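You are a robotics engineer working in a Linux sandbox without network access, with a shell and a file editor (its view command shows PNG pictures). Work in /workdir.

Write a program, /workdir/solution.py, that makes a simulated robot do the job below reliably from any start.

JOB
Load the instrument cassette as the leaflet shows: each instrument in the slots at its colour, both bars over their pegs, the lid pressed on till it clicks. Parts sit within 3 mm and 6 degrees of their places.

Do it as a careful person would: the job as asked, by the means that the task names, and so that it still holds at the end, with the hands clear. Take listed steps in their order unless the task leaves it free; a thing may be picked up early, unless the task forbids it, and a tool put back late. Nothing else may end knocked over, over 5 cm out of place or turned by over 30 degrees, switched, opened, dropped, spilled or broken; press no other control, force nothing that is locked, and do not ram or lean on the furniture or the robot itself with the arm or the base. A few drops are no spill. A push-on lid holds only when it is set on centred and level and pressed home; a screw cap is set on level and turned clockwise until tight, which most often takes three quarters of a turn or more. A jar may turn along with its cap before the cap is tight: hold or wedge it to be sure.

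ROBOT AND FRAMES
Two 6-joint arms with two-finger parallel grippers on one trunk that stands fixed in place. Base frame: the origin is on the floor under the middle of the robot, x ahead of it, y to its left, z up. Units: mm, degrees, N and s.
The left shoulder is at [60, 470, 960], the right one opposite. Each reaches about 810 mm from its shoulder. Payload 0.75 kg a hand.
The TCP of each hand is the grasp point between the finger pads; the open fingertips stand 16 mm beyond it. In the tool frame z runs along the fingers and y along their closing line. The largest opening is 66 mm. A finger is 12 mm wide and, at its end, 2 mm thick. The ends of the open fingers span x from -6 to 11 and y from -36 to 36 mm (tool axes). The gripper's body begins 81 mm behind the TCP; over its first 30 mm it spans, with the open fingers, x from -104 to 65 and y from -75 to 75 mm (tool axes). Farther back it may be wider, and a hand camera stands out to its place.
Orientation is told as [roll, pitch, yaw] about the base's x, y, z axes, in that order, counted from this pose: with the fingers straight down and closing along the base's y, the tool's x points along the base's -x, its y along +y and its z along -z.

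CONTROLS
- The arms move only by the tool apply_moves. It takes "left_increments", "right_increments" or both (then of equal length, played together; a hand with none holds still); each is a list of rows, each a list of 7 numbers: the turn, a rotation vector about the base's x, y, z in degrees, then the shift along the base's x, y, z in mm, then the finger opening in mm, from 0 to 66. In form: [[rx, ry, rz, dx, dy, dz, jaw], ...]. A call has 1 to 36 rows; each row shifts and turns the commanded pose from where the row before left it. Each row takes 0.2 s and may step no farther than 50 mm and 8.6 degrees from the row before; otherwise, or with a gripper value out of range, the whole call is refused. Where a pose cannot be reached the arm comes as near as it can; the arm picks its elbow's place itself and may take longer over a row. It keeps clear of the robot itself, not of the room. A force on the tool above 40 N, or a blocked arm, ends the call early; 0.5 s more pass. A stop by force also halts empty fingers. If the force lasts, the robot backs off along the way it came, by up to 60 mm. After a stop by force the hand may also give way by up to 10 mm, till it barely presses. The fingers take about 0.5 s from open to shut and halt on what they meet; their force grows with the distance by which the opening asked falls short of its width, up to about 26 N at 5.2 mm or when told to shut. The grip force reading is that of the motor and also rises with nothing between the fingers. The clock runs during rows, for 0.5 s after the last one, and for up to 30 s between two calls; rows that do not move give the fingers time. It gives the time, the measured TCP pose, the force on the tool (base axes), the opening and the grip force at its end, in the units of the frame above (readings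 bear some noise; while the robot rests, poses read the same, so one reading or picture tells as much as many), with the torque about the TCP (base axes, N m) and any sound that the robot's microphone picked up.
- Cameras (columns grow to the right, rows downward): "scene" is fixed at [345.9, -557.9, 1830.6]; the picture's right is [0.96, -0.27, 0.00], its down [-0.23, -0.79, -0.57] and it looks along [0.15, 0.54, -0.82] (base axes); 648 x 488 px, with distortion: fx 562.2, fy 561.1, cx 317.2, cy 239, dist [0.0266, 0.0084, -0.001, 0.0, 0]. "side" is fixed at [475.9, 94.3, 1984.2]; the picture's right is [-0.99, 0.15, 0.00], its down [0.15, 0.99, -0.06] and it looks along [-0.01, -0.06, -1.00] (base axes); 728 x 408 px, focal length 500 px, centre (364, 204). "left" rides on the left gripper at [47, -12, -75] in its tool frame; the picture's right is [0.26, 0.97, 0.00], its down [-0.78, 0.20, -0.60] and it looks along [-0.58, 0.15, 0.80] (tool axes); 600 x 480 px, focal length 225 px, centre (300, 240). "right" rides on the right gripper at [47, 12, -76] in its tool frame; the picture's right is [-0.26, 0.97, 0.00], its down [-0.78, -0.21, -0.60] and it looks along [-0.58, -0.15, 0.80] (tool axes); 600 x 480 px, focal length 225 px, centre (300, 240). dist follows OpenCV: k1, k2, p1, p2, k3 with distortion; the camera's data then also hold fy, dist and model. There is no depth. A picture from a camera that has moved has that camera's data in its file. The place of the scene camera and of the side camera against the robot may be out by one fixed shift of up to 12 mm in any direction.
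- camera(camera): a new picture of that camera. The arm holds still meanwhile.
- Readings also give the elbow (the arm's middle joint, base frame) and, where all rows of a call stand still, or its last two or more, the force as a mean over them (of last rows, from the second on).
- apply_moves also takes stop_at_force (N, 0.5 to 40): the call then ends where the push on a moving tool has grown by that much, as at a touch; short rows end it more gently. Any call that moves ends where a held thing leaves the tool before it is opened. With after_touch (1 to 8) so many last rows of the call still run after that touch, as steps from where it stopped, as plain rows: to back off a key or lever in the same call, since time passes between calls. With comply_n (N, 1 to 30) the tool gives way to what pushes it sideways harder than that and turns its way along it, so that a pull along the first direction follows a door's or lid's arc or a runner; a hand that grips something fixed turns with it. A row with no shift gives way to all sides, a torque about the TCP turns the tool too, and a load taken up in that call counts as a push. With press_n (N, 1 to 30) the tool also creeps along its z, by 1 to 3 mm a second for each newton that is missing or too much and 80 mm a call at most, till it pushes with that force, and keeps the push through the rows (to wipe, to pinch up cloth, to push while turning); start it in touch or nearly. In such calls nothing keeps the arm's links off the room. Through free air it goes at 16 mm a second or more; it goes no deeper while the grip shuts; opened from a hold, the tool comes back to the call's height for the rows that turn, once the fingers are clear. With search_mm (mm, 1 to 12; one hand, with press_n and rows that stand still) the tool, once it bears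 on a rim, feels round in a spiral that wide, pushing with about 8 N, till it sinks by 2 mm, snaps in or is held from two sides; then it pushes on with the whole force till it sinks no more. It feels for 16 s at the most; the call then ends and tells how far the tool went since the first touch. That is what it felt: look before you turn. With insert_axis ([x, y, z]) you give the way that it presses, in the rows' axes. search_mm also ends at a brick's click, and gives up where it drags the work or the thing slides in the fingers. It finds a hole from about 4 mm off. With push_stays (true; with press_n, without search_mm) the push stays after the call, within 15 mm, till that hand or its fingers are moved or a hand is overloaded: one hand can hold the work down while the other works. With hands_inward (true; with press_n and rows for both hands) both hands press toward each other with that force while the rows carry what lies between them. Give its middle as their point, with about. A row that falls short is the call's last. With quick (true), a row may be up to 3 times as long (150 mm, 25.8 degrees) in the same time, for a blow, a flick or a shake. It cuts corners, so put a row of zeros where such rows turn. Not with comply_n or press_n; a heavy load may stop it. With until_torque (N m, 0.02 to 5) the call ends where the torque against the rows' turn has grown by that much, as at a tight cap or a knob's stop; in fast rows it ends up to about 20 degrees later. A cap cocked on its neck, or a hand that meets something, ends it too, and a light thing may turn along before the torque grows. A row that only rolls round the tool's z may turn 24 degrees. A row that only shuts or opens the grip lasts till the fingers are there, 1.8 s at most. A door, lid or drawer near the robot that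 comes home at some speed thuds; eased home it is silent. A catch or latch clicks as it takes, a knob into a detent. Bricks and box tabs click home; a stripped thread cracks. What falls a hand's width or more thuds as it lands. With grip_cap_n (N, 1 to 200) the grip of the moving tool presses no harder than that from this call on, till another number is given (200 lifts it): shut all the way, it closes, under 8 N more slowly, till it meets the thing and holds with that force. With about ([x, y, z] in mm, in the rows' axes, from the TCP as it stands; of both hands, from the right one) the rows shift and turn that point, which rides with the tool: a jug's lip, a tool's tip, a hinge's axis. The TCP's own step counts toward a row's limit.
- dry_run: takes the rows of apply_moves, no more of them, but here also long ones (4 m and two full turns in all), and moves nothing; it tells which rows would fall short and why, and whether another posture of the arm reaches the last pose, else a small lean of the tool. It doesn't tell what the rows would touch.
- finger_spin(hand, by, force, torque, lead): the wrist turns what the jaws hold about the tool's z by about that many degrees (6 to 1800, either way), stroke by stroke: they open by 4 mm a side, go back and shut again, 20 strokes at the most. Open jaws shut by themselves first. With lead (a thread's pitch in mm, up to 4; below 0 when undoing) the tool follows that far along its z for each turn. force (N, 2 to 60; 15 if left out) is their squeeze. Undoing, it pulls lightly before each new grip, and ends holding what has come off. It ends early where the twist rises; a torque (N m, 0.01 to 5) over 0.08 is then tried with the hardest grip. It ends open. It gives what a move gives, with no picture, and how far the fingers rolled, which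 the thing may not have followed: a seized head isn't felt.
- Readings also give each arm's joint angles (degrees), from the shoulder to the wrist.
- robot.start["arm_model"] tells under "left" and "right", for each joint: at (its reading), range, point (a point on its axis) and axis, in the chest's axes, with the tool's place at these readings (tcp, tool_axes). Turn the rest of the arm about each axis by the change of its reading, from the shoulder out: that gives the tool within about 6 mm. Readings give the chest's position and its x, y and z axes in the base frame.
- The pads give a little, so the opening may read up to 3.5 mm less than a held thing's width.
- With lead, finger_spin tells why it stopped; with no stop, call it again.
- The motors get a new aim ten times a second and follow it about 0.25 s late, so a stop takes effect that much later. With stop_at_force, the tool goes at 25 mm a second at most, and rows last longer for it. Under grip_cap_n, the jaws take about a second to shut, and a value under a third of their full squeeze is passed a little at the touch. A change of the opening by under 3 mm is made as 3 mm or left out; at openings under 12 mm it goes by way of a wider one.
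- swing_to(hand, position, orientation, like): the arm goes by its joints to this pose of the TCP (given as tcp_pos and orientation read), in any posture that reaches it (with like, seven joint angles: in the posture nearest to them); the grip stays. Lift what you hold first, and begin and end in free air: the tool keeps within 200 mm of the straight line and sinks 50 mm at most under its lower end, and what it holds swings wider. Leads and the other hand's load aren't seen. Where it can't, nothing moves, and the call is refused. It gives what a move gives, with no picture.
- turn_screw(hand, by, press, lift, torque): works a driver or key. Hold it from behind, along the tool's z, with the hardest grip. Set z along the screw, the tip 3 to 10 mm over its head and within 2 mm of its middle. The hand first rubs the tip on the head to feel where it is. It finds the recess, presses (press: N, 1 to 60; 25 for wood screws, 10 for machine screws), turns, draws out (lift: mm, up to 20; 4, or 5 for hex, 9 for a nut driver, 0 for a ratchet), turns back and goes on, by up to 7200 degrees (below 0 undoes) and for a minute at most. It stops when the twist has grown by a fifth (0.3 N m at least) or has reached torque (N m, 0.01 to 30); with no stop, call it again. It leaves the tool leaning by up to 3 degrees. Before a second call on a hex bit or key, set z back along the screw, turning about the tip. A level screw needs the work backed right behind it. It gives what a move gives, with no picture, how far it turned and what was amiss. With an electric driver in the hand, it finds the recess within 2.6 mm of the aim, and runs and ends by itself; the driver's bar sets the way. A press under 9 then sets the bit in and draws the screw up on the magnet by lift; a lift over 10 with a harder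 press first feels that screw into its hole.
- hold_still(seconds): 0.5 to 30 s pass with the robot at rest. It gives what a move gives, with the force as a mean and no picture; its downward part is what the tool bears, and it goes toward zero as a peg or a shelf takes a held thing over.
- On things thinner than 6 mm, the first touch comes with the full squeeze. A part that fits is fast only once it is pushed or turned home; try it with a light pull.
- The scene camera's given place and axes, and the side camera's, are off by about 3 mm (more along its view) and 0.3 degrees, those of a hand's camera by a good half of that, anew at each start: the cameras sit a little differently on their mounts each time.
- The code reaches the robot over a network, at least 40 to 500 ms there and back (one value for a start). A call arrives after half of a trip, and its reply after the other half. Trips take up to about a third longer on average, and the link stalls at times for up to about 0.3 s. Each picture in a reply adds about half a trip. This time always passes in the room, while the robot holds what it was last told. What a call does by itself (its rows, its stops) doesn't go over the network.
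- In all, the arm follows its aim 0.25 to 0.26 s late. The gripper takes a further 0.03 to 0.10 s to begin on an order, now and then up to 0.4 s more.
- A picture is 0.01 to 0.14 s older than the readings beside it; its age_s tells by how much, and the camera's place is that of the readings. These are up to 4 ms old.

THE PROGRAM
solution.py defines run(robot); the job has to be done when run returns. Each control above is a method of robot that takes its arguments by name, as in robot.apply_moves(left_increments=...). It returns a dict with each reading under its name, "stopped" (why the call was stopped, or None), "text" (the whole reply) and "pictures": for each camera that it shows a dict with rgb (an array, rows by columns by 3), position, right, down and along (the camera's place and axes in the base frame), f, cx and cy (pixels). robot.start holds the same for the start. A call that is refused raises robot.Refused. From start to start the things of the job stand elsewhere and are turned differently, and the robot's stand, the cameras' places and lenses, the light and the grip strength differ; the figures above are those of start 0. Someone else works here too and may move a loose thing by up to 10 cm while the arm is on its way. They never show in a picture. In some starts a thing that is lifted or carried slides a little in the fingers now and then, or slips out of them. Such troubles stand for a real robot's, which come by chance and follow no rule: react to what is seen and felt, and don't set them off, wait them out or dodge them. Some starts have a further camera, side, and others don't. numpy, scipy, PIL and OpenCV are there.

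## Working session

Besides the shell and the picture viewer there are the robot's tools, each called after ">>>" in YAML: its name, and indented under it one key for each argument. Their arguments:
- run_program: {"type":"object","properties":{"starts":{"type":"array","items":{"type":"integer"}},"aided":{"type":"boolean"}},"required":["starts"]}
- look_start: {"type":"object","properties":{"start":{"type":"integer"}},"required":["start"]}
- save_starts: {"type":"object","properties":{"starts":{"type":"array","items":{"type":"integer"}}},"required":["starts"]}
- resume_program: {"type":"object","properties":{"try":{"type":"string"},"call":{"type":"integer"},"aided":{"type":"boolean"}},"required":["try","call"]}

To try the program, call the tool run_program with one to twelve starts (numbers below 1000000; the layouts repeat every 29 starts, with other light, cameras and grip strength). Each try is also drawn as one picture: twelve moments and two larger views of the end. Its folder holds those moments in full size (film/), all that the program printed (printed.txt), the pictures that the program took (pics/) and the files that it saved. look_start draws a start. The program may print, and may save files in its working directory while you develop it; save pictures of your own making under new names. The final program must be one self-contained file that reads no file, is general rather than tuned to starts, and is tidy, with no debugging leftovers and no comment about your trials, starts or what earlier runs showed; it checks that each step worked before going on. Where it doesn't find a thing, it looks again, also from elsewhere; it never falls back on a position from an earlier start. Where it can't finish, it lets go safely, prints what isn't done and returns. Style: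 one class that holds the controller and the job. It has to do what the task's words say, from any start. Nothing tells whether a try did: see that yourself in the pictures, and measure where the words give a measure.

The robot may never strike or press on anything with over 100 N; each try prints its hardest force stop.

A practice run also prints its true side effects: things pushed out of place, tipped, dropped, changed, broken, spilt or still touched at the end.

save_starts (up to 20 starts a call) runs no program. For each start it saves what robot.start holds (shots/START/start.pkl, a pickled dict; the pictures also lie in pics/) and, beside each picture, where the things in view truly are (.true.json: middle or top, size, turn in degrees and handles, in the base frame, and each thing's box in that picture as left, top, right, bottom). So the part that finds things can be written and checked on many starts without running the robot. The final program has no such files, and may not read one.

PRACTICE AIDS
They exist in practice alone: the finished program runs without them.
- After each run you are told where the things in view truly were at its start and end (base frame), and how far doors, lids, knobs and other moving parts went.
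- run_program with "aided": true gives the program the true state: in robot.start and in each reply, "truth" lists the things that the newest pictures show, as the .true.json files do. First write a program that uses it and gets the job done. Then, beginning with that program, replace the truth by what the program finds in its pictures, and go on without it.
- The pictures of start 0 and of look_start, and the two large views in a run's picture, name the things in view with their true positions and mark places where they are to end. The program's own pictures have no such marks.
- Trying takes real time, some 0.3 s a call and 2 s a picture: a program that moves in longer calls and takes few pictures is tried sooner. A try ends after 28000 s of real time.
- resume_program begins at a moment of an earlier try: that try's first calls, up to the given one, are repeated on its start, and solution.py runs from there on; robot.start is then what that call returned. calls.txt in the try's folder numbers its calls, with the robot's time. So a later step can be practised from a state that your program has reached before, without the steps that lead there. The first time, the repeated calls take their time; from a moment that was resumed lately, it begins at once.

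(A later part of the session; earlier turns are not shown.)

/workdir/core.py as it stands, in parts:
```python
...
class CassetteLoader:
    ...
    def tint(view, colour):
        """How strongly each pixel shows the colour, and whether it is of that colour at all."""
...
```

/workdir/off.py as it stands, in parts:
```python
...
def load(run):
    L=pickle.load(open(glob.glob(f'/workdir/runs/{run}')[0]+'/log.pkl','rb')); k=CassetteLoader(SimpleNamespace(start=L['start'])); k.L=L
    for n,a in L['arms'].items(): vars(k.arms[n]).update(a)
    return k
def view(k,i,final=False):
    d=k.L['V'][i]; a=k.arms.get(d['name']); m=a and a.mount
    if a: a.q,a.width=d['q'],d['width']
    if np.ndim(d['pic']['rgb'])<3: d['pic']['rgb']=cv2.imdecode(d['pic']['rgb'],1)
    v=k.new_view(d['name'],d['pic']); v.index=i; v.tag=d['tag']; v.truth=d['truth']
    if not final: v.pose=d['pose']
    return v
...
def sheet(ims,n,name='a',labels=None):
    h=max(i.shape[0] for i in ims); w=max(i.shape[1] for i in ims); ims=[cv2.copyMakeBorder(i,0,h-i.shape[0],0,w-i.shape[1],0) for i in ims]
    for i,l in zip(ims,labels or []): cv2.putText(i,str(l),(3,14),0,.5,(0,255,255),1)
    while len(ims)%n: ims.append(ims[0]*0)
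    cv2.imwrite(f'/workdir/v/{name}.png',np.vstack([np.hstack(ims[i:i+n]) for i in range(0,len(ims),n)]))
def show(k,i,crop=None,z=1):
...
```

```bash
cd /workdir && grep -v "floor v\|settle\|jaw [0-9.]* [0-9.]* 0\.[0-9]$" runs/034_start203/log.txt | sed '/PLAN lid/,$d' | sed 's/ *array(.*//; s/  */ /g' | cut -c1-150 | grep -v "green\|red \|orange\|purple\|yellow"
```

```text
302 spot v0 second bar [154.8 -10.2 8.6 0. 2.8 -82.6] ((281, 201, 340, -2.0, 1),
304 spot v1 blue instrument [-21. 62.2 13.4 -0. -0. -0. ] ((214, 181, 224, -0.26, 0),
304 PLAN blue instrument left z [ 0.21 -0.1 -0.97] y [-0. -0.99 0.1 ] off 12.0 jaw 23.9 goal [-0. 62.5 12.5 0. 0. -0. ] 1.4
306 spot v2 blue instrument [-0.1 62.1 12. 0. 0. -0.1] ((259, 206, 300, -0.2, 1),
306 PLAN blue instrument left z [ 0.37 -0.1 -0.92] y [-0. -0.99 0.1 ] off 0.0 jaw 20.4 goal [-0. 62.5 12.5 0. 0. -0. ] 1.0
309 spot v3 blue instrument [ 0. 62.2 11.8 0. 0. -0.1] ((259, 225, 300, -0.18, 1),
311 spot v4 blue instrument [ 0.2 62.2 12.1 0. 0. -0.1] ((253, 205, 300, -0.28, 1),
317 lower 0.3 3 [-0.6 -3.8 0.7 -0.6 -3.6 -0. ] F [1.3, -1.6, 4.2]
321 lower 0.8 2 [-2.4 -2.8 0.7 -2.4 -2.5 0.8] F [-2.9, 0.8, 1.9]
326 lower 0.8 2 [-0.7 -3.2 0.8 -0.7 -2.9 0.9] F [-0.9, 0.5, 3.2]
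328 lower 0.8 0 [-0.9 -2.5 1. -0.9 -2.4 0.6] F [2.6, -4.8, 0.9]
329 jaw 0 9.5 31.1
333 hand v5 True change [ 0.95 0.69 0. 0. -0. -0.05] at [ 3.9 65. 56. -0.1 0.1 0.6] w 9.5 ((131, 120, 189, -0.33, 0),
336 hand v6 True change [-0.66 0.06 0. 0. -0. 0.07] at [-2. 60.3 29. -0.9 0.9 0. ] w 9.5 ((129, 117, 190, -0.35, 0),
340 lower -0.2 2 [ 0.1 0.1 0.5 0.1 0.1 -0.8] F [-0.6, 1.3, 0.9]
345 spot v7 blue instrument [-0.7 62.7 12.3 -0. 0. -0.1] ((252, 223, 300, -0.22, 1),
345 ok blu 0.7 -0.2 c304 p6
347 spot v8 blue instrument [-19.8 62.9 12.3 -0. 0. -0. ] ((219, 181, 228, -0.21, 0),
347 PLAN blue instrument left z [ 0.21 0. -0.98] y [-0. -1. -0.] off 12.0 jaw 23.0 goal [-0. 62.5 12.5 0. 0. -0. ] 0.8
349 spot v9 blue instrument [-0.6 62.7 13.3 -0. 0. -0.1] ((261, 191, 300, -0.35, 1),
349 PLAN blue instrument left z [ 0.5 0. -0.87] y [-0. -1. -0.] off 0.0 jaw 19.5 goal [-0. 62.5 12.5 0. 0. -0. ] 0.3
351 spot v10 blue instrument [-0. 62.5 12.2 -0. 0. -0.1] ((255, 198, 300, -0.22, 1),
353 spot v11 blue instrument [-0.1 62.9 12.3 -0. 0. -0.1] ((249, 192, 300, -0.27, 1),
356 lower 1.0 2 [-0.9 -0.7 1.2 -0.9 -0.6 0.7] F [-1.8, 1.6, 3.9]
356 lower 1.0 0 [-0.9 -0.7 1.2 -0.9 -0.6 0.7] F [-1.8, 1.6, 3.9]
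357 jaw 0 9.5 31.7
361 hand v12 True change [-0.24 0.89 0. 0. -0. 0.14] at [-0.4 61.7 55.8 -0.2 0.2 -0.1] w 9.5 ((127, 117, 187, -0.48, 0),
367 hand v14 True change [ 0.02 -0.44 0. 0. 0. 0.18] at [ 2.2 60.9 27.3 -1.5 1. 0.3] w 9.5 ((136, 128, 191, -0.67, 0),
374 lower -1.1 3 [-0.1 0.7 -1. -0.1 0. -1.1] F [-1.8, 1.8, 1.1]
379 spot v15 blue instrument [-0.9 62.7 13.6 -0. 0. 0.3] ((256, 209, 300, -0.3, 1),
379 ok blu 1.0 1.1 c347 p7
381 spot v16 blue instrument [-0.7 62.4 13.6 0. 0. 0.3] ((233, 207, 283, -0.23, 0),
381 PLAN second bar left z [ 0.63 0.18 -0.75] y [ 0.28 -0.96 -0. ] off -38.0 jaw 28.4 goal [-34. 0. 23.5 0. 0. -90. ] 1.3
386 spot v17 second bar [154.4 -12.2 10.8 90. -0. -81.7] ((297, 290, 340, -1.94, 1),
386 PLAN second bar left z [ 0.71 -0.71 -0. ] y [-0. -0. 1.] off -78.0 jaw 22.0 goal [ 42.4 42.4 39.5 38. 0. -45. ] 3.7
388 CASSETTE MOVED [ 0.2 -3. 0. 0. 0. 0.3]
388 spot v18 second bar [154.1 -11. 10.8 90. 0. -81.7] ((284, 281, 324, -1.93, 0),
390 spot v19 second bar [154.4 -9.8 10.8 90. 0. -81.7] ((195, 187, 263, -1.84, 0),
392 lower -1.3 1 [ 0. -0.8 -1.2 0.1 -0.8 -1.4] F [-0.8, 0.2, -0.2]
392 lower -1.3 0 [ 0. -0.8 -1.2 0.1 -0.8 -1.4] F [-0.8, 0.2, -0.2]
393 jaw 0 9.4 31.2
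397 CASSETTE MOVED [-0.7 -1.4 0. 0. 0. 0.1]
397 hand v20 False change [ 0. 0. 0. -0. -0. -0.] at [ 45.6 42.4 83. 38.2 0.4 -44.3] w 9.4 ((64, 23, 155, 0.18, 0),
401 lower 0.2 1 [-1.6 -1.5 0.2] F [-6.5, 3.9, 1.3]
409 spot v21 second bar [ 23.3 -0.9 20.8 -0. 0. -82.8] ((293, 281, 295, -0.4, 0),
409 NO PLAN second bar 60.8
415 spot v22 second bar [ 25.9 -6.6 10. 0. -0. -82.8] ((276, 251, 279, -0.28, 0),
415 NO PLAN second bar 59.5
421 spot v23 second bar [ 24.2 -0.7 22.1 0. -0. -82.8] ((340, 318, 340, 0.11, 1),
421 NO PLAN second bar 60.7
427 spot v24 second bar [ 29.7 -9.8 3.2 0. 0. -82.8] ((316, 288, 317, -0.4, 1),
427 NO PLAN second bar 62.9
433 spot v25 second bar [152.8 -10.8 10.5 0. 0. -80.5] ((273, 267, 340, -1.48, 1),
433 PLAN second bar left z [ 0.7 0.1 -0.71] y [ 0.14 -0.99 -0. ] off -38.0 jaw 27.2 goal [-34. 0. 23.5 0. 0. -90. ] 0.3
438 CASSETTE MOVED [ 0.3 -2.6 0. 0. 0. 0.1]
438 spot v26 second bar [153.4 -11.3 10. 90. -0. -80.4] ((297, 289, 340, -1.87, 1),
438 PLAN second bar left z [ 0.59 -0.8 -0.08] y [-0. -0.1 0.99] off -78.0 jaw 22.9 goal [ 42.4 42.4 39.5 38. 0. -45. ] 4.4
440 spot v27 second bar [153.6 -11.7 10. 90. -0. -80.4] ((241, 241, 261, -2.78, 0),
442 spot v28 second bar [154. -12.1 10. 90. -0. -80.6] ((173, 172, 210, -3.43, 0),
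445 lower 0.0 1 [-1.3 0.8 -0. -1. 0.9 0. ] F [-7.0, 2.9, -0.9]
447 lower 0.4 1 [1.3 0.2 0.5 1. 0.2 0.3] F [-0.5, 0.1, 0.9]
448 jaw 0 9.5 31.5
452 hand v29 True change [-0.27 0.09 0.01 -0. -0. 1.61] at [ 44.9 39.9 72.4 38.4 1.3 -43.8] w 9.5 ((67, 30, 140, 0.0, 0),
457 CASSETTE MOVED [-0.4 -0.8 0. 0. 0. 0.2]
464 hand v31 True change [ 0.46 -0.89 -0.01 -0. -0. 0.56] at [ 42.3 42.7 55.2 38.5 1.8 -44.4] w 9.5 ((55, 30, 136, -0.1, 0),
477 lower -0.2 1 [ 1.7 0.1 1.9 1.7 -0. -2.4] F [-1.4, -0.5, 2.4]
478 jaw 16.4 16.1 6.5
486 spot v32 second bar [ 33.2 52.4 41.3 0. -0. -45.1] ((234, 226, 254, -0.33, 0),
486 PLAN second bar left z [ 0.5 -0.07 -0.87] y [-0.14 -0.99 -0. ] off 20.0 jaw 27.2 goal [-34. 0. 23.5 0. 0. -90. ] 0.2
491 spot v33 second bar [ 35.5 50.7 37.7 -0. -0. -45.1] ((316, 303, 340, -0.11, 1),
493 spot v34 second bar [ 35.6 50.7 37.6 -0. -0. -45.1] ((316, 292, 340, -0.17, 1),
495 lower -2.5 1 [-2.8 -0.8 -2.5 -2.6 -0.6 -2.4] F [-1.4, 0.6, 0.2]
496 lower -4.6 0 [-1.4 -0. -4.5 -1.2 0.2 -4.7] F [1.8, -0.7, 0.6]
497 jaw 0 13.0 31.0
501 hand v35 True change [-0.16 0.58 0.92 -0. 0.22 -0.95] at [-33. -0. 59.6 -0. -0. -91.2] w 13.0 ((224, 220, 228, -0.21, 1),
504 hand v36 True change [ 0.26 -0.16 -0.32 -0. 0.01 0.09] at [-36.3 -1.9 38.4 0.9 1.3 -89.9] w 13.0 ((228, 217, 229, -0.17, 1),
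517 lower 1.7 3 [ 0.3 -0.8 2. 0.6 -0.8 1.4] F [-2.3, 3.1, 2.6]
525 spot v37 second bar [-33.9 -0.2 22.1 0. -0. -89.8] ((340, 269, 340, -0.17, 1),
525 ok sec 0.2 -1.4 c381 p21
527 spot v38 first bar [ 23.9 -0.7 22.1 -0. 0. -82.9] ((337, 305, 340, 0.0, 1),
527 spot v38 second bar [-33.7 -0.5 22.7 0. 0. -89.8] ((340, 300, 340, -0.44, 1),
527 PLAN first bar left z [ 0.59 0. -0.81] y [-0. -1. -0.] off 20.0 jaw 26.0 goal [ 34. 0. 23.5 0. 0. -90. ] 0.6
532 spot v39 first bar [ 23.8 -0.8 22.9 -0. -0. -82.9] ((340, 316, 340, -0.02, 1),
534 spot v40 first bar [ 23.8 -0.7 22.7 -0. -0. -82.9] ((338, 318, 340, 0.01, 1),
541 lower -0.5 1 [-0.3 0.9 -0.5 -0.3 0.9 -0.5] F [-2.5, 1.8, 1.3]
541 lower -0.5 0 [-0.3 0.9 -0.5 -0.3 0.9 -0.5] F [-2.5, 1.8, 1.3]
542 jaw 0 12.8 31.3
546 hand v41 True change [ 0.13 -0.12 0.25 -0. 0.07 0.2 ] at [ 31.3 -0.7 53.8 0. 0.4 -89.9] w 12.8 ((243, 237, 253, -0.17, 1),
549 hand v42 True change [ 0.07 -0.04 0.39 -0. -0.02 -0. ] at [ 34.4 0.3 33.1 0.3 0.1 -90. ] w 12.8 ((246, 236, 257, -0.15, 1),
564 lower -0.4 3 [ 0.8 0.1 0.6 -0.3 0.1 -1.4] F [1.5, -1.7, 0.5]
572 spot v43 first bar [ 34.1 0.1 22.5 0. 0. -89.7] ((340, 266, 340, -0.31, 1),
572 ok fir 0.2 -1.0 c527 p5
574 spot v44 first bar [ 34. 0.3 22.3 0. 0. -89.8] ((340, 297, 340, -0.16, 1),
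574 spot v44 second bar [-33.7 -0.3 22.8 0. 0. -89.7] ((329, 289, 340, -0.35, 1),
```

```bash
cd /workdir && cat > u25.py <<'E'
from off import *
k=load('034_start203'); ims=[]; c=(130,0,430,280)
for i in (20,29):
    d=k.L['V'][i]; d['fits']=[('second bar',d['tools']['left']@d['held'])]
    ims.append(show(k,i,c,1.5)); v=view(k,i); s,m=k.tint(v,'teal')
    ims.append(cv2.resize(np.dstack([m*255,s*500,s*500]).clip(0,255).astype(np.uint8)[c[1]:c[3],c[0]:c[2]],None,fx=1.5,fy=1.5))
sheet(ims,4)
E
python3 u25.py
```

```text
(no output)
```

View /workdir/v/a.png

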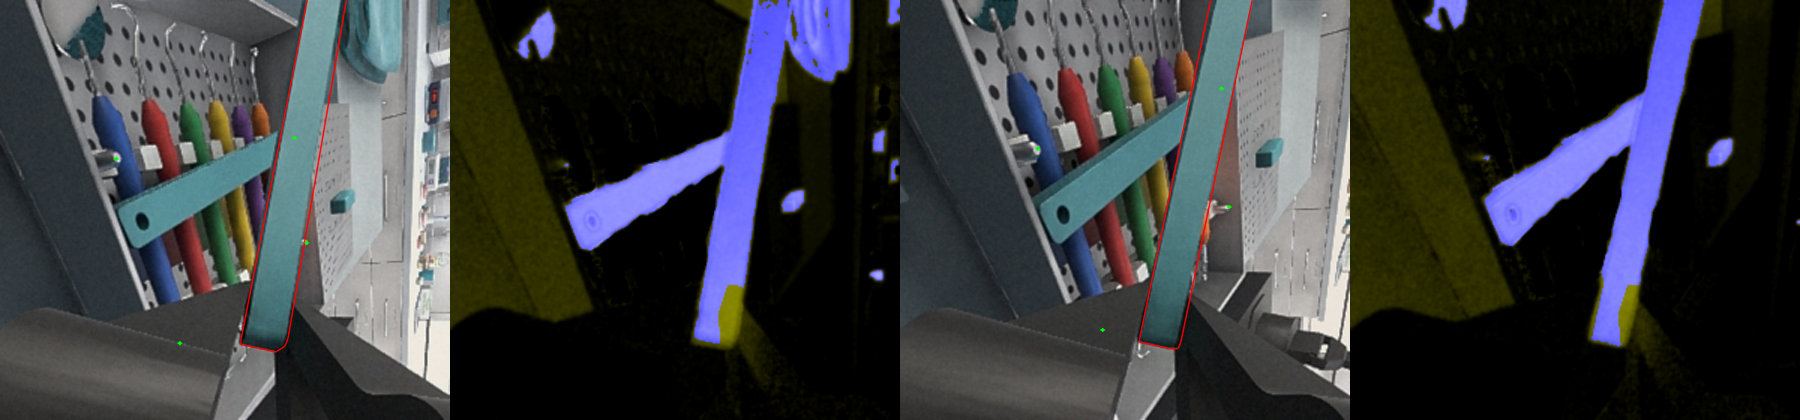

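```bash
cd /workdir && ls && wc -l src/*.py && cat mk.sh && cat src/a_*.py src/b_*.py
```

```text
c1.py
c2.py
c3.py
c4.py
c5.py
c6.py
c7.py
core.py
dev.py
e1.py
e10.py
e2.py
e3.py
e4.py
e5.py
e6.py
e7.py
e8.py
e9.py
ed.py
grid.py
harness.py
k1.py
k2.py
k3.py
kin.py
lay.py
m3.pkl
m3.py
mk.sh
mlog.py
mock.py
mont.py
off.py
old
p1.py
p2.py
p3.py
p4.py
p5.py
pics
runs
s1.py
s2.py
s3.py
s4.py
s5.py
s6.py
s7.py
s8.py
s9.py
shots
solution.py
src
src_v1
src_v2
src_v3
start0
t1.py
t2.py
t3.py
t4.py
t5.py
u1.py
u10.py
u11.py
u12.py
u13.py
u14.py
u15.py
u16.py
u17.py
u18.py
u19.py
u2.py
u20.py
u21.py
u22.py
u23.py
u24.py
u25.py
u3.py
u4.py
u5.py
u6.py
u7.py
u8.py
u9.py
v
  186 src/a_base.py
  226 src/b_motion.py
  238 src/c_vision.py
  160 src/d_parts.py
   89 src/debug.py
  187 src/e_plan.py
  322 src/f_job.py
   24 src/x_chaos.py
    9 src/x_close.py
   27 src/x_data.py
   55 src/x_fric.py
    3 src/x_job.py
   19 src/x_low.py
   61 src/x_rep.py
   18 src/x_stair.py
    9 src/x_tip.py
 1633 total
#!/bin/bash
cd /workdir; cat src/[a-f]_*.py > core.py; cat core.py src/debug.py src/x_$1.py > solution.py; python3 -c "import solution"
"""Load the instrument cassette: six instruments, two retaining bars, then the lid.

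All poses are 4 x 4 matrices in the cassette's frame (origin in the middle of its floor, x away
from the robot, z up; mm and degrees). The perforation of the floor serves as a calibration
target: each hand picture that shows it refines that arm's joint offsets and camera mount.
"""
from itertools import product
from types import SimpleNamespace

import cv2
import numpy as np
from scipy.optimize import least_squares
from scipy.spatial import cKDTree
from scipy.spatial.transform import Rotation

# The arms: moving joints, how far each sags and sticks (degrees) at a middling reach, and how stiff
# it is (N mm per square degree).
JOINTS = [0, 1, 3, 4, 5, 6]
SAG = np.array([0.0, 1.1, 0.6, 0.0, 0.15, 0.0])
SLACK = np.array([0.2, 0.65, 0.42, 0.18, 0.14, 0.28])
STIFFNESS = np.array([60.0, 60.0, 42.0, 15.0, 14.0, 8.0])
BIAS_RANGE = (-1.0, -1.2, -3.0, -1.6, -1.6, -1.6), (1.0, 2.0, 2.4, 1.6, 1.8, 1.8)
STRAIGHTEST = 35.5
FINGERS_DOWN = np.diag([-1.0, 1.0, -1.0, 1.0])

# The hand in the tool's frame: a finger as three convex pieces and its back edge (y counted from its
# pad), the body as boxes, and the middle of the pads.
BLADE = np.array([(-1, 0, 16.5), (8.5, 0, 16.5), (-1, 2.5, 16.5), (8.5, 2.5, 16.5),
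                  (-20, 7.5, -55), (20.5, 5, -40), (-20, 25, -55), (21, 23, -38)])
KNUCKLE = np.array([(x, y, z) for y in (6, 26) for x, z in
                    [(20, -39), (25, -43), (27, -50), (25, -57), (20, -72), (-20, -72), (-21, -57)]])
RACK = np.array(list(product((-20, 25), (-45, 0), (-77, -74.5))))
SPINE = np.linspace((-9, 5, -2), (-16, 9, -30), 15)
BODY = [((-104, -22, -135), (-60, 22, -96)), ((-20, -75, -105), (20, 75, -81)),
        ((-60, -35, -200), (45, 35, -90)), ((35, -25, -100), (65, 25, -63))]
PAD = np.array([3.7, 0.0, 11.0])

# The cassette.
HUES = dict(green=135, red=0, blue=220, orange=22, purple=275, yellow=47, teal=183)
BURNT = dict(orange=7, yellow=11)  # the change of hue where a picture's red is overexposed
INSTRUMENTS = ["green", "red", "blue", "orange", "purple", "yellow"]
HOLE_PITCH = 9.5
FLOOR_HOLES = np.array([(i - 8.5, j - 8.5, 0) for i in range(18) for j in range(18)]) * HOLE_PITCH + (-0.75, 1.25, 0)
LID_HOLES = FLOOR_HOLES[(np.abs(FLOOR_HOLES[:, 0] - 4) > 33) | (np.abs(FLOOR_HOLES[:, 1]) > 48)]
SLOT_PITCH, SLOT_Z, BAR_Z, LID_Z = 25.0, 12.5, 23.5, 36.0
RIM = np.array([93.0, 95.0, 32.5])
COMB_X, COMB_TOP, PEG_Y, PEG_TOP = 34.0, 17.0, 79.0, 27.5
BOARD = -5.5
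TAB_DEPTH = 12.0
LOOKOUTS = [(10, 215), (70, 0), (10, -210), (90, 290), (-60, 300), (-60, 40), (170, 150), (150, -150), (-60, -260)]

# The parts, each with its x along its length: half sizes of what is gripped (of the lid, the handle).
HALF = dict(instrument=np.array([55, 5.5, 5.5]), bar=np.array([88, 7, 5.0]), lid=np.array([25, 7.5, 8.0]))
CIRCLE = np.array([(np.cos(angle), np.sin(angle), 0) for angle in np.radians(np.arange(9, 360, 18))])
BAR_HOLES = np.vstack([3 * CIRCLE + (x, 0, HALF["bar"][2]) for x in (PEG_Y, -PEG_Y)])
SPAN = dict(instrument=COMB_X, bar=PEG_Y, lid=90.0)
SUPPORTS = dict(instrument=(COMB_X, 3.0), bar=(54.5, -5.0))
TIP_DEPTHS = dict(instrument=(8.0, 4.5), bar=(6.0, 4.0), lid=(4.0,))
HOVER = dict(instrument=12.0, bar=12.5, lid=16.0)
DROP = dict(instrument=1.0, bar=2.0, lid=1.0)
AIM = dict(instrument=0.8, bar=0.55, lid=0.7)
NUDGES = dict(instrument=(0, 0, 0), bar=(0, 0, 0, 1.5, -1.5, 0, 3, -3, 0), lid=(0, 0, 0, 0))
ENTERED = dict(instrument=5.0, bar=3.0, lid=3.5)
GRIP_OFFSETS = dict(instrument=(0, -12, 12, -30, 30), bar=(20, 0, -25, -38, 45, -50, -66, -78), lid=(0,))


def unit(v):
    v = np.asarray(v, float)
    return v / np.linalg.norm(v, axis=-1, keepdims=True)


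def length(v):
    return float(np.linalg.norm(v))


def turn(x=0.0, y=0.0, z=0.0):
    """Pose that turns by a rotation vector."""
    T = np.eye(4)
    T[:3, :3] = cv2.Rodrigues(np.radians([float(x), float(y), float(z)]))[0]
    return T


def shift(x=0.0, y=0.0, z=0.0):
    T = np.eye(4)
    T[:3, 3] = x, y, z
    return T


def frame(axes, origin):
    """Pose from three nearly orthogonal axes and an origin."""
    u, _, v = np.linalg.svd(np.array(axes, float).T)
    T = shift(*origin)
    T[:3, :3] = u @ v
    return T


def inverse(T):
    return np.linalg.inv(T)


def carry(T, points):
    return np.asarray(points, float) @ T[:3, :3].T + T[:3, 3]


def nudged(T, step):
    """The pose shifted by step[:3] and turned about its own origin by step[3:], in outer axes."""
    out = turn(*step[3:]) @ T
    out[:3, 3] = T[:3, 3] + step[:3]
    return out


def gap(goal, start):
    """The step that nudges start onto goal."""
    R = goal[:3, :3] @ start[:3, :3].T
    v = np.array([R[2, 1] - R[1, 2], R[0, 2] - R[2, 0], R[1, 0] - R[0, 1]]) / 2
    sine, cosine = length(v), (np.trace(R) - 1) / 2
    if cosine < -0.99:
        v = Rotation.from_matrix(R).as_rotvec()
    elif sine > 1e-9:
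        v *= np.arctan2(sine, cosine) / sine
    return np.concatenate([goal[:3, 3] - start[:3, 3], np.degrees(v)])


def heading(v):
    return float(np.degrees(np.arctan2(v[1], v[0])))


def wrapped(angle, period=360.0):
    return (angle + period / 2) % period - period / 2


def block(low, high):
    """The eight corners of a box."""
    return np.array([(x, y, z) for z in (low[2], high[2]) for y in (low[1], high[1]) for x in (low[0], high[0])], float)


def filled(corners, counts):
    """A lattice of points through a solid with eight corners, with so many points along x, y and z."""
    x, y, z = (np.linspace((1, 0), (0, 1), count) for count in counts)
    return np.einsum("ak,bj,ci,kjid->abcd", z, y, x, np.reshape(corners, (2, 2, 2, 3))).reshape(-1, 3)


def best_of(fits):
    """Of the fits (score first) that aren't None, the one that scores highest."""
    return max(filter(None, fits), key=lambda fit: fit[0], default=None)


def project(view, points):
    p = carry(inverse(view.pose), points)
    return p[..., :2] / np.maximum(p[..., 2:], 1.0) * view.focal + view.centre


def on_level(view, pixels, z):
    """Where the rays through the pixels meet the level z."""
    d = (np.asarray(pixels, float) - view.centre) / view.focal
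    d = np.concatenate([d, np.ones(d.shape[:-1] + (1,))], -1) @ view.pose[:3, :3].T
    return view.pose[:3, 3] + d * (z - view.pose[2, 3]) / np.minimum(d[..., 2:], -1e-3)


def sample(image, pixels):
    """Values of an image at a 2-D array of pixel positions; zero outside."""
    pixels = np.asarray(pixels, np.float32)
    return cv2.remap(image, pixels[..., 0], pixels[..., 1], cv2.INTER_LINEAR)


# The top of the lid's plate, seen from the middle of its handle.
PLATE = shift(z=-HALF["lid"][2]) @ turn(z=90)


class CassetteLoader:
    """Controller for both arms and the job of loading the cassette."""

    def __init__(self, robot):
        self.robot = robot
        self.reply = robot.start
        self.left, self.right = self.new_arm("left"), self.new_arm("right")
        self.arms = {"left": self.left, "right": self.right}
        self.cassette = np.eye(4)
        self.slots = {}
        self.supports = []
        self.searches = 0
        self.clicked = False
        self.parts = [self.new_part(colour + " instrument", "instrument", colour) for colour in INSTRUMENTS]
        self.parts += [self.new_part("first bar", "bar", "teal"), self.new_part("second bar", "bar", "teal"),
                       self.new_part("lid", "lid", "teal")]
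        self.body = np.vstack([filled(block(low, high), np.subtract(high, low) // 11 + 2) for low, high in BODY])

    # ---------------------------------------------------------------- kinematics

    def new_arm(self, name):
        start = self.robot.start
        model, picture = start["arm_model"][name], start["pictures"][name]
        chest = frame(start["chest axes"], start["chest position"])
        camera = frame([picture[k] for k in ("right", "down", "along")], picture["position"])
        arm = SimpleNamespace(
            name=name, zero=np.array(model["at"])[JOINTS], limits=np.array(model["range"])[JOINTS],
            points=carry(chest, model["point"])[JOINTS],
            axes=unit(np.array(model["axis"])[JOINTS]) @ chest[:3, :3].T,
            home=chest @ frame(model["tool_axes"], model["tcp"]),
            given_mount=inverse(self.read_pose(name)) @ camera,
            base=np.eye(4), offsets=np.zeros(6), sightings=[], jaw=66.0, load=None, held=None,
            head=0.0 if name == "left" else 75.0, parked=False,
            aim=None, side=np.zeros(6), bias=np.zeros(6))
        arm.mount = arm.given_mount
        self.read_joints(arm)
        return arm

    def read_pose(self, name):
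        T = shift(*self.reply[name + "_tcp_pos"])
        T[:3, :3] = Rotation.from_euler("xyz", self.reply[name + "_orientation"], degrees=True).as_matrix()
        return T @ FINGERS_DOWN

    def read_joints(self, arm):
        """Joint angles from the coarse joint readings and the finer pose reading together."""
        q = np.array(self.reply[arm.name + "_joint angles"])[JOINTS]
        T, jacobian = self.chain(arm, q)
        weights = np.array([1, 1, 1, 3, 3, 3.0])
        system = np.vstack([jacobian * weights[:, None], 3 * np.eye(6)])
        misfit = np.concatenate([gap(self.read_pose(arm.name), T) * weights, np.zeros(6)])
        arm.q = q + np.linalg.lstsq(system, misfit, rcond=None)[0]
        arm.width = self.reply[arm.name + "_grip_width"]

    def accept(self, reply):
        self.reply = reply
        for arm in self.arms.values():
            self.read_joints(arm)
            if arm.load is self.parts[-1] and any(word in str(reply.get("heard")) for word in ("snap", "click")):
                self.clicked = True

    @staticmethod
    def chain(arm, q):
        """Tool pose in the robot's frame at these joint angles, and its Jacobian."""
        T, axes, points = np.eye(4), np.empty((6, 3)), np.empty((6, 3))
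        for i in range(6):
            axes[i], points[i] = T[:3, :3] @ arm.axes[i], T[:3, :3] @ arm.points[i] + T[:3, 3]
            link = turn(*arm.axes[i] * (q[i] - arm.zero[i]))
            link[:3, 3] = arm.points[i] - link[:3, :3] @ arm.points[i]
            T = T @ link
        T = T @ arm.home
        return T, np.vstack([np.radians(np.cross(axes, T[:3, 3] - points)).T, axes.T])

    def tool(self, arm):
        """Where the tool truly is."""
        return arm.base @ self.chain(arm, arm.q + arm.offsets)[0]

    def solve(self, arm, goal, seed=None, spare=0.0):
        """Joint readings at which the tool truly is at the goal, or None if out of reach."""
        goal = inverse(arm.base) @ goal
        wrist = carry(goal, carry(inverse(arm.home), arm.points[4])) - arm.points[1]
        if length(wrist) > 597 - spare:
            return None
        if seed is None:
            swung = wrapped(heading(wrist) - heading(arm.points[4] - arm.points[1]))
            q = np.array([arm.zero[0] + swung * arm.axes[0, 2], 20, 70, 0, 70, 0])
            T, jacobian = self.chain(arm, q)
            q[5] = gap(goal, T)[3:] @ jacobian[3:, 5]
        else:
            q = seed + arm.offsets
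        for _ in range(40):
            T, jacobian = self.chain(arm, q)
            error = gap(goal, T)
            if np.abs(error).max() < 0.005:
                q = q - arm.offsets
                if seed is None:
                    q[5] = wrapped(q[5])
                margin = 2 + spare
                inside = np.all(q > arm.limits[:, 0] + margin) and np.all(q < arm.limits[:, 1] - margin)
                return q if inside and q[2] > STRAIGHTEST + spare and q[4] > 8 + spare else None
            step = np.linalg.solve(jacobian.T @ jacobian + 1e-4 * np.eye(6), jacobian.T @ error)
            q = q + step * min(1.0, 20 / np.abs(step).max())
        return None

    # ---------------------------------------------------------------- motion

    def lag(self, arm, q):
        """How far the joints rest from their aim, having last moved to arm.side."""
        load = np.ones(6)
        load[1] = length((self.chain(arm, q)[0][:3, 3] - arm.points[1])[:2]) / 550
        return (SAG - arm.side * SLACK) * load + arm.bias

    def send(self, arm, aims, rest=2, **options):
        """Play joint aims as rows of the robot's own increments."""
        rows, T = [], self.chain(arm, arm.aim)[0]
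        for aim in aims:
            previous, T = T, self.chain(arm, aim)[0]
            step = gap(T, previous)
            count = int(max(length(step[:3]) / 48, length(step[3:]) / 8.4)) + 1
            rows += [[*(step[3:] / count).tolist(), *(step[:3] / count).tolist(), arm.jaw]] * count
            arm.aim = aim
        rows += [[0.0] * 6 + [arm.jaw]] * rest
        for i in range(0, len(rows), 36):
            self.accept(self.robot.apply_moves(**{arm.name + "_increments": rows[i:i + 36]}, **options))
            if self.reply["stopped"]:
                arm.side, arm.bias = np.zeros(6), np.zeros(6)
                arm.aim = arm.q - self.lag(arm, arm.q)
                raise RuntimeError("the %s arm was stopped: %s" % (arm.name, self.reply["stopped"]))

    def follow(self, arm, path):
        """Move along joint readings, taking up the slack wherever a joint reverses."""
        aims, previous, extreme = [], arm.q, arm.q
        for q in path:
            travel = q - extreme
            reverses = (travel * arm.side <= 0) & (np.abs(travel) > 0.06)
            arm.side = np.where(reverses, np.sign(travel), arm.side)
            extreme = np.where(travel * arm.side > 0, q, extreme)
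            if not aims:
                aims.append(previous - self.lag(arm, previous))
            aims.append(q - self.lag(arm, q))
        self.send(arm, aims)
        arm.bias = np.clip(arm.bias + arm.q - arm.aim - self.lag(arm, arm.q), *BIAS_RANGE)

    def move(self, arm, *goals, stride=24.0):
        """Move the tool along straight lines through the goals, easing in and out."""
        path, start, q = [], self.tool(arm), arm.q
        for goal in goals:
            step, first, last = gap(goal, start), q, self.solve(arm, goal, q)
            if last is None:
                raise RuntimeError("a pose is out of the %s arm's reach" % arm.name)
            count = int(1.5 * max(length(step[:3]) / stride, length(step[3:]) / 5)) + 2
            for part in (1 - np.cos(np.pi * np.arange(1, count + 1) / count)) / 2:
                q = self.solve(arm, nudged(start, step * part), q)
                q = first + (last - first) * part if q is None else q
                path.append(q)
            start = goal
        self.follow(arm, path)

    def settle(self, arm, goal, points, across, height, tries=6):
        """Correct the pose until the points (tool frame) are that near to where the goal puts them.

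        Small errors are taken out by the wrist and the shoulder alone: the other joints stay stuck.
        """
        goal = inverse(arm.base) @ goal
        for attempt in range(tries + 1):
            T, jacobian = self.chain(arm, arm.q + arm.offsets)
            errors, whole = carry(goal, points) - carry(T, points), gap(goal, T)
            aside, rise = np.linalg.norm(errors[:, :2], axis=1).max(), errors[:, 2].mean()
            if aside < across and abs(rise) < height:
                return True
            if attempt == tries:
                return False
            if length(errors[:, :2].mean(0)) > 3.5 or length(whole[3:5]) > 3 or abs(rise) > 20:
                step = np.linalg.lstsq(jacobian, whole, rcond=None)[0]
            else:
                levers = carry(T, points) - T[:3, 3]
                rates = jacobian[:3] + np.radians(np.cross(jacobian[3:].T, levers[:, None])).transpose(0, 2, 1)
                system, wanted, joints = rates[:, :2].reshape(-1, 6), errors[:, :2].ravel(), [3, 4, 5]
                if abs(rise) > 0.8 * height:
                    system, wanted, joints = np.vstack([system, rates[:, 2].mean(0)]), np.append(wanted, rise), [1, 3, 4, 5]
                step = np.zeros(6)
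                step[joints] = np.linalg.lstsq(system[:, joints], wanted, rcond=None)[0]
            count = int(abs(rise) / 3) + 1
            self.follow(arm, [arm.q + step * (i + 1) / count for i in range(count)])

    def hoisted(self, arm, q, rise):
        """The joint readings with the tool so much higher, by the shoulder alone."""
        return q + np.eye(6)[1] * rise / self.chain(arm, q)[1][2, 1]

    def hoist(self, arm, rise):
        self.follow(arm, np.linspace(arm.q, self.hoisted(arm, arm.q, rise), int(abs(rise) / 2.5) + 2)[1:])

    def above(self, arm, goal, rise):
        """The pose from which the shoulder alone lowers the tool by so much onto the goal."""
        q = self.solve(arm, goal, arm.q)
        if q is None:
            raise RuntimeError("a pose is out of the %s arm's reach" % arm.name)
        return arm.base @ self.chain(arm, self.hoisted(arm, q, rise) + arm.offsets)[0]

    def lower(self, arm, goal, points):
        """Lower the points (tool frame) to the goal by the shoulder alone. Returns the height that is left."""
        def left():
            return np.mean(carry(self.tool(arm), points)[:, 2] - carry(goal, points)[:, 2])

        bias = arm.bias
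        for _ in range(3):
            height = left()
            if height < 1.0:
                break
            self.hoist(arm, -height)
            if left() > max(height - 0.7, 2.5) or self.reply[arm.name + "_wrist_force"][2] > 14:
                break
        arm.bias = bias
        return left()

    def press(self, arm):
        """Push straight down, harder and harder, then ease off. Tells whether there was a click."""
        rest, give = arm.aim, -self.chain(arm, arm.q)[1][2] / STIFFNESS
        for force in range(6, 60, 3):
            clicked = self.clicked
            self.send(arm, np.linspace(arm.aim, rest + give * force, 3)[1:])
            if clicked or length(self.reply[arm.name + "_wrist_force"]) > 34:
                break
        self.send(arm, np.linspace(arm.aim, rest, 7)[1:])
        return self.clicked

    def swing(self, arm, q):
        """Go by the joints to these readings. The first swing also tells where the robot is aiming."""
        if arm.aim is None:
            arm.side = np.sign(q - arm.q) * (np.abs(q - arm.q) > 2)
            arm.aim = q - self.lag(arm, q)
            T = self.chain(arm, arm.aim)[0] @ FINGERS_DOWN
            try:
                return self.accept(self.robot.swing_to(
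                    hand=arm.name, position=T[:3, 3].tolist(), like=np.insert(arm.aim, 2, 0.0).tolist(),
                    orientation=Rotation.from_matrix(T[:3, :3]).as_euler("xyz", degrees=True).tolist()))
            except self.robot.Refused:
                arm.side = np.zeros(6)
                arm.aim = arm.q - self.lag(arm, arm.q)
        self.follow(arm, np.linspace(arm.q, q, int(length((q - arm.q) * (2, 2, 2, 1, 1, 1)) / 7) + 2)[1:])

    def set_jaw(self, arm, opening, rest=4, **options):
        arm.jaw = float(opening)
        self.send(arm, [], rest=rest, **options)
```

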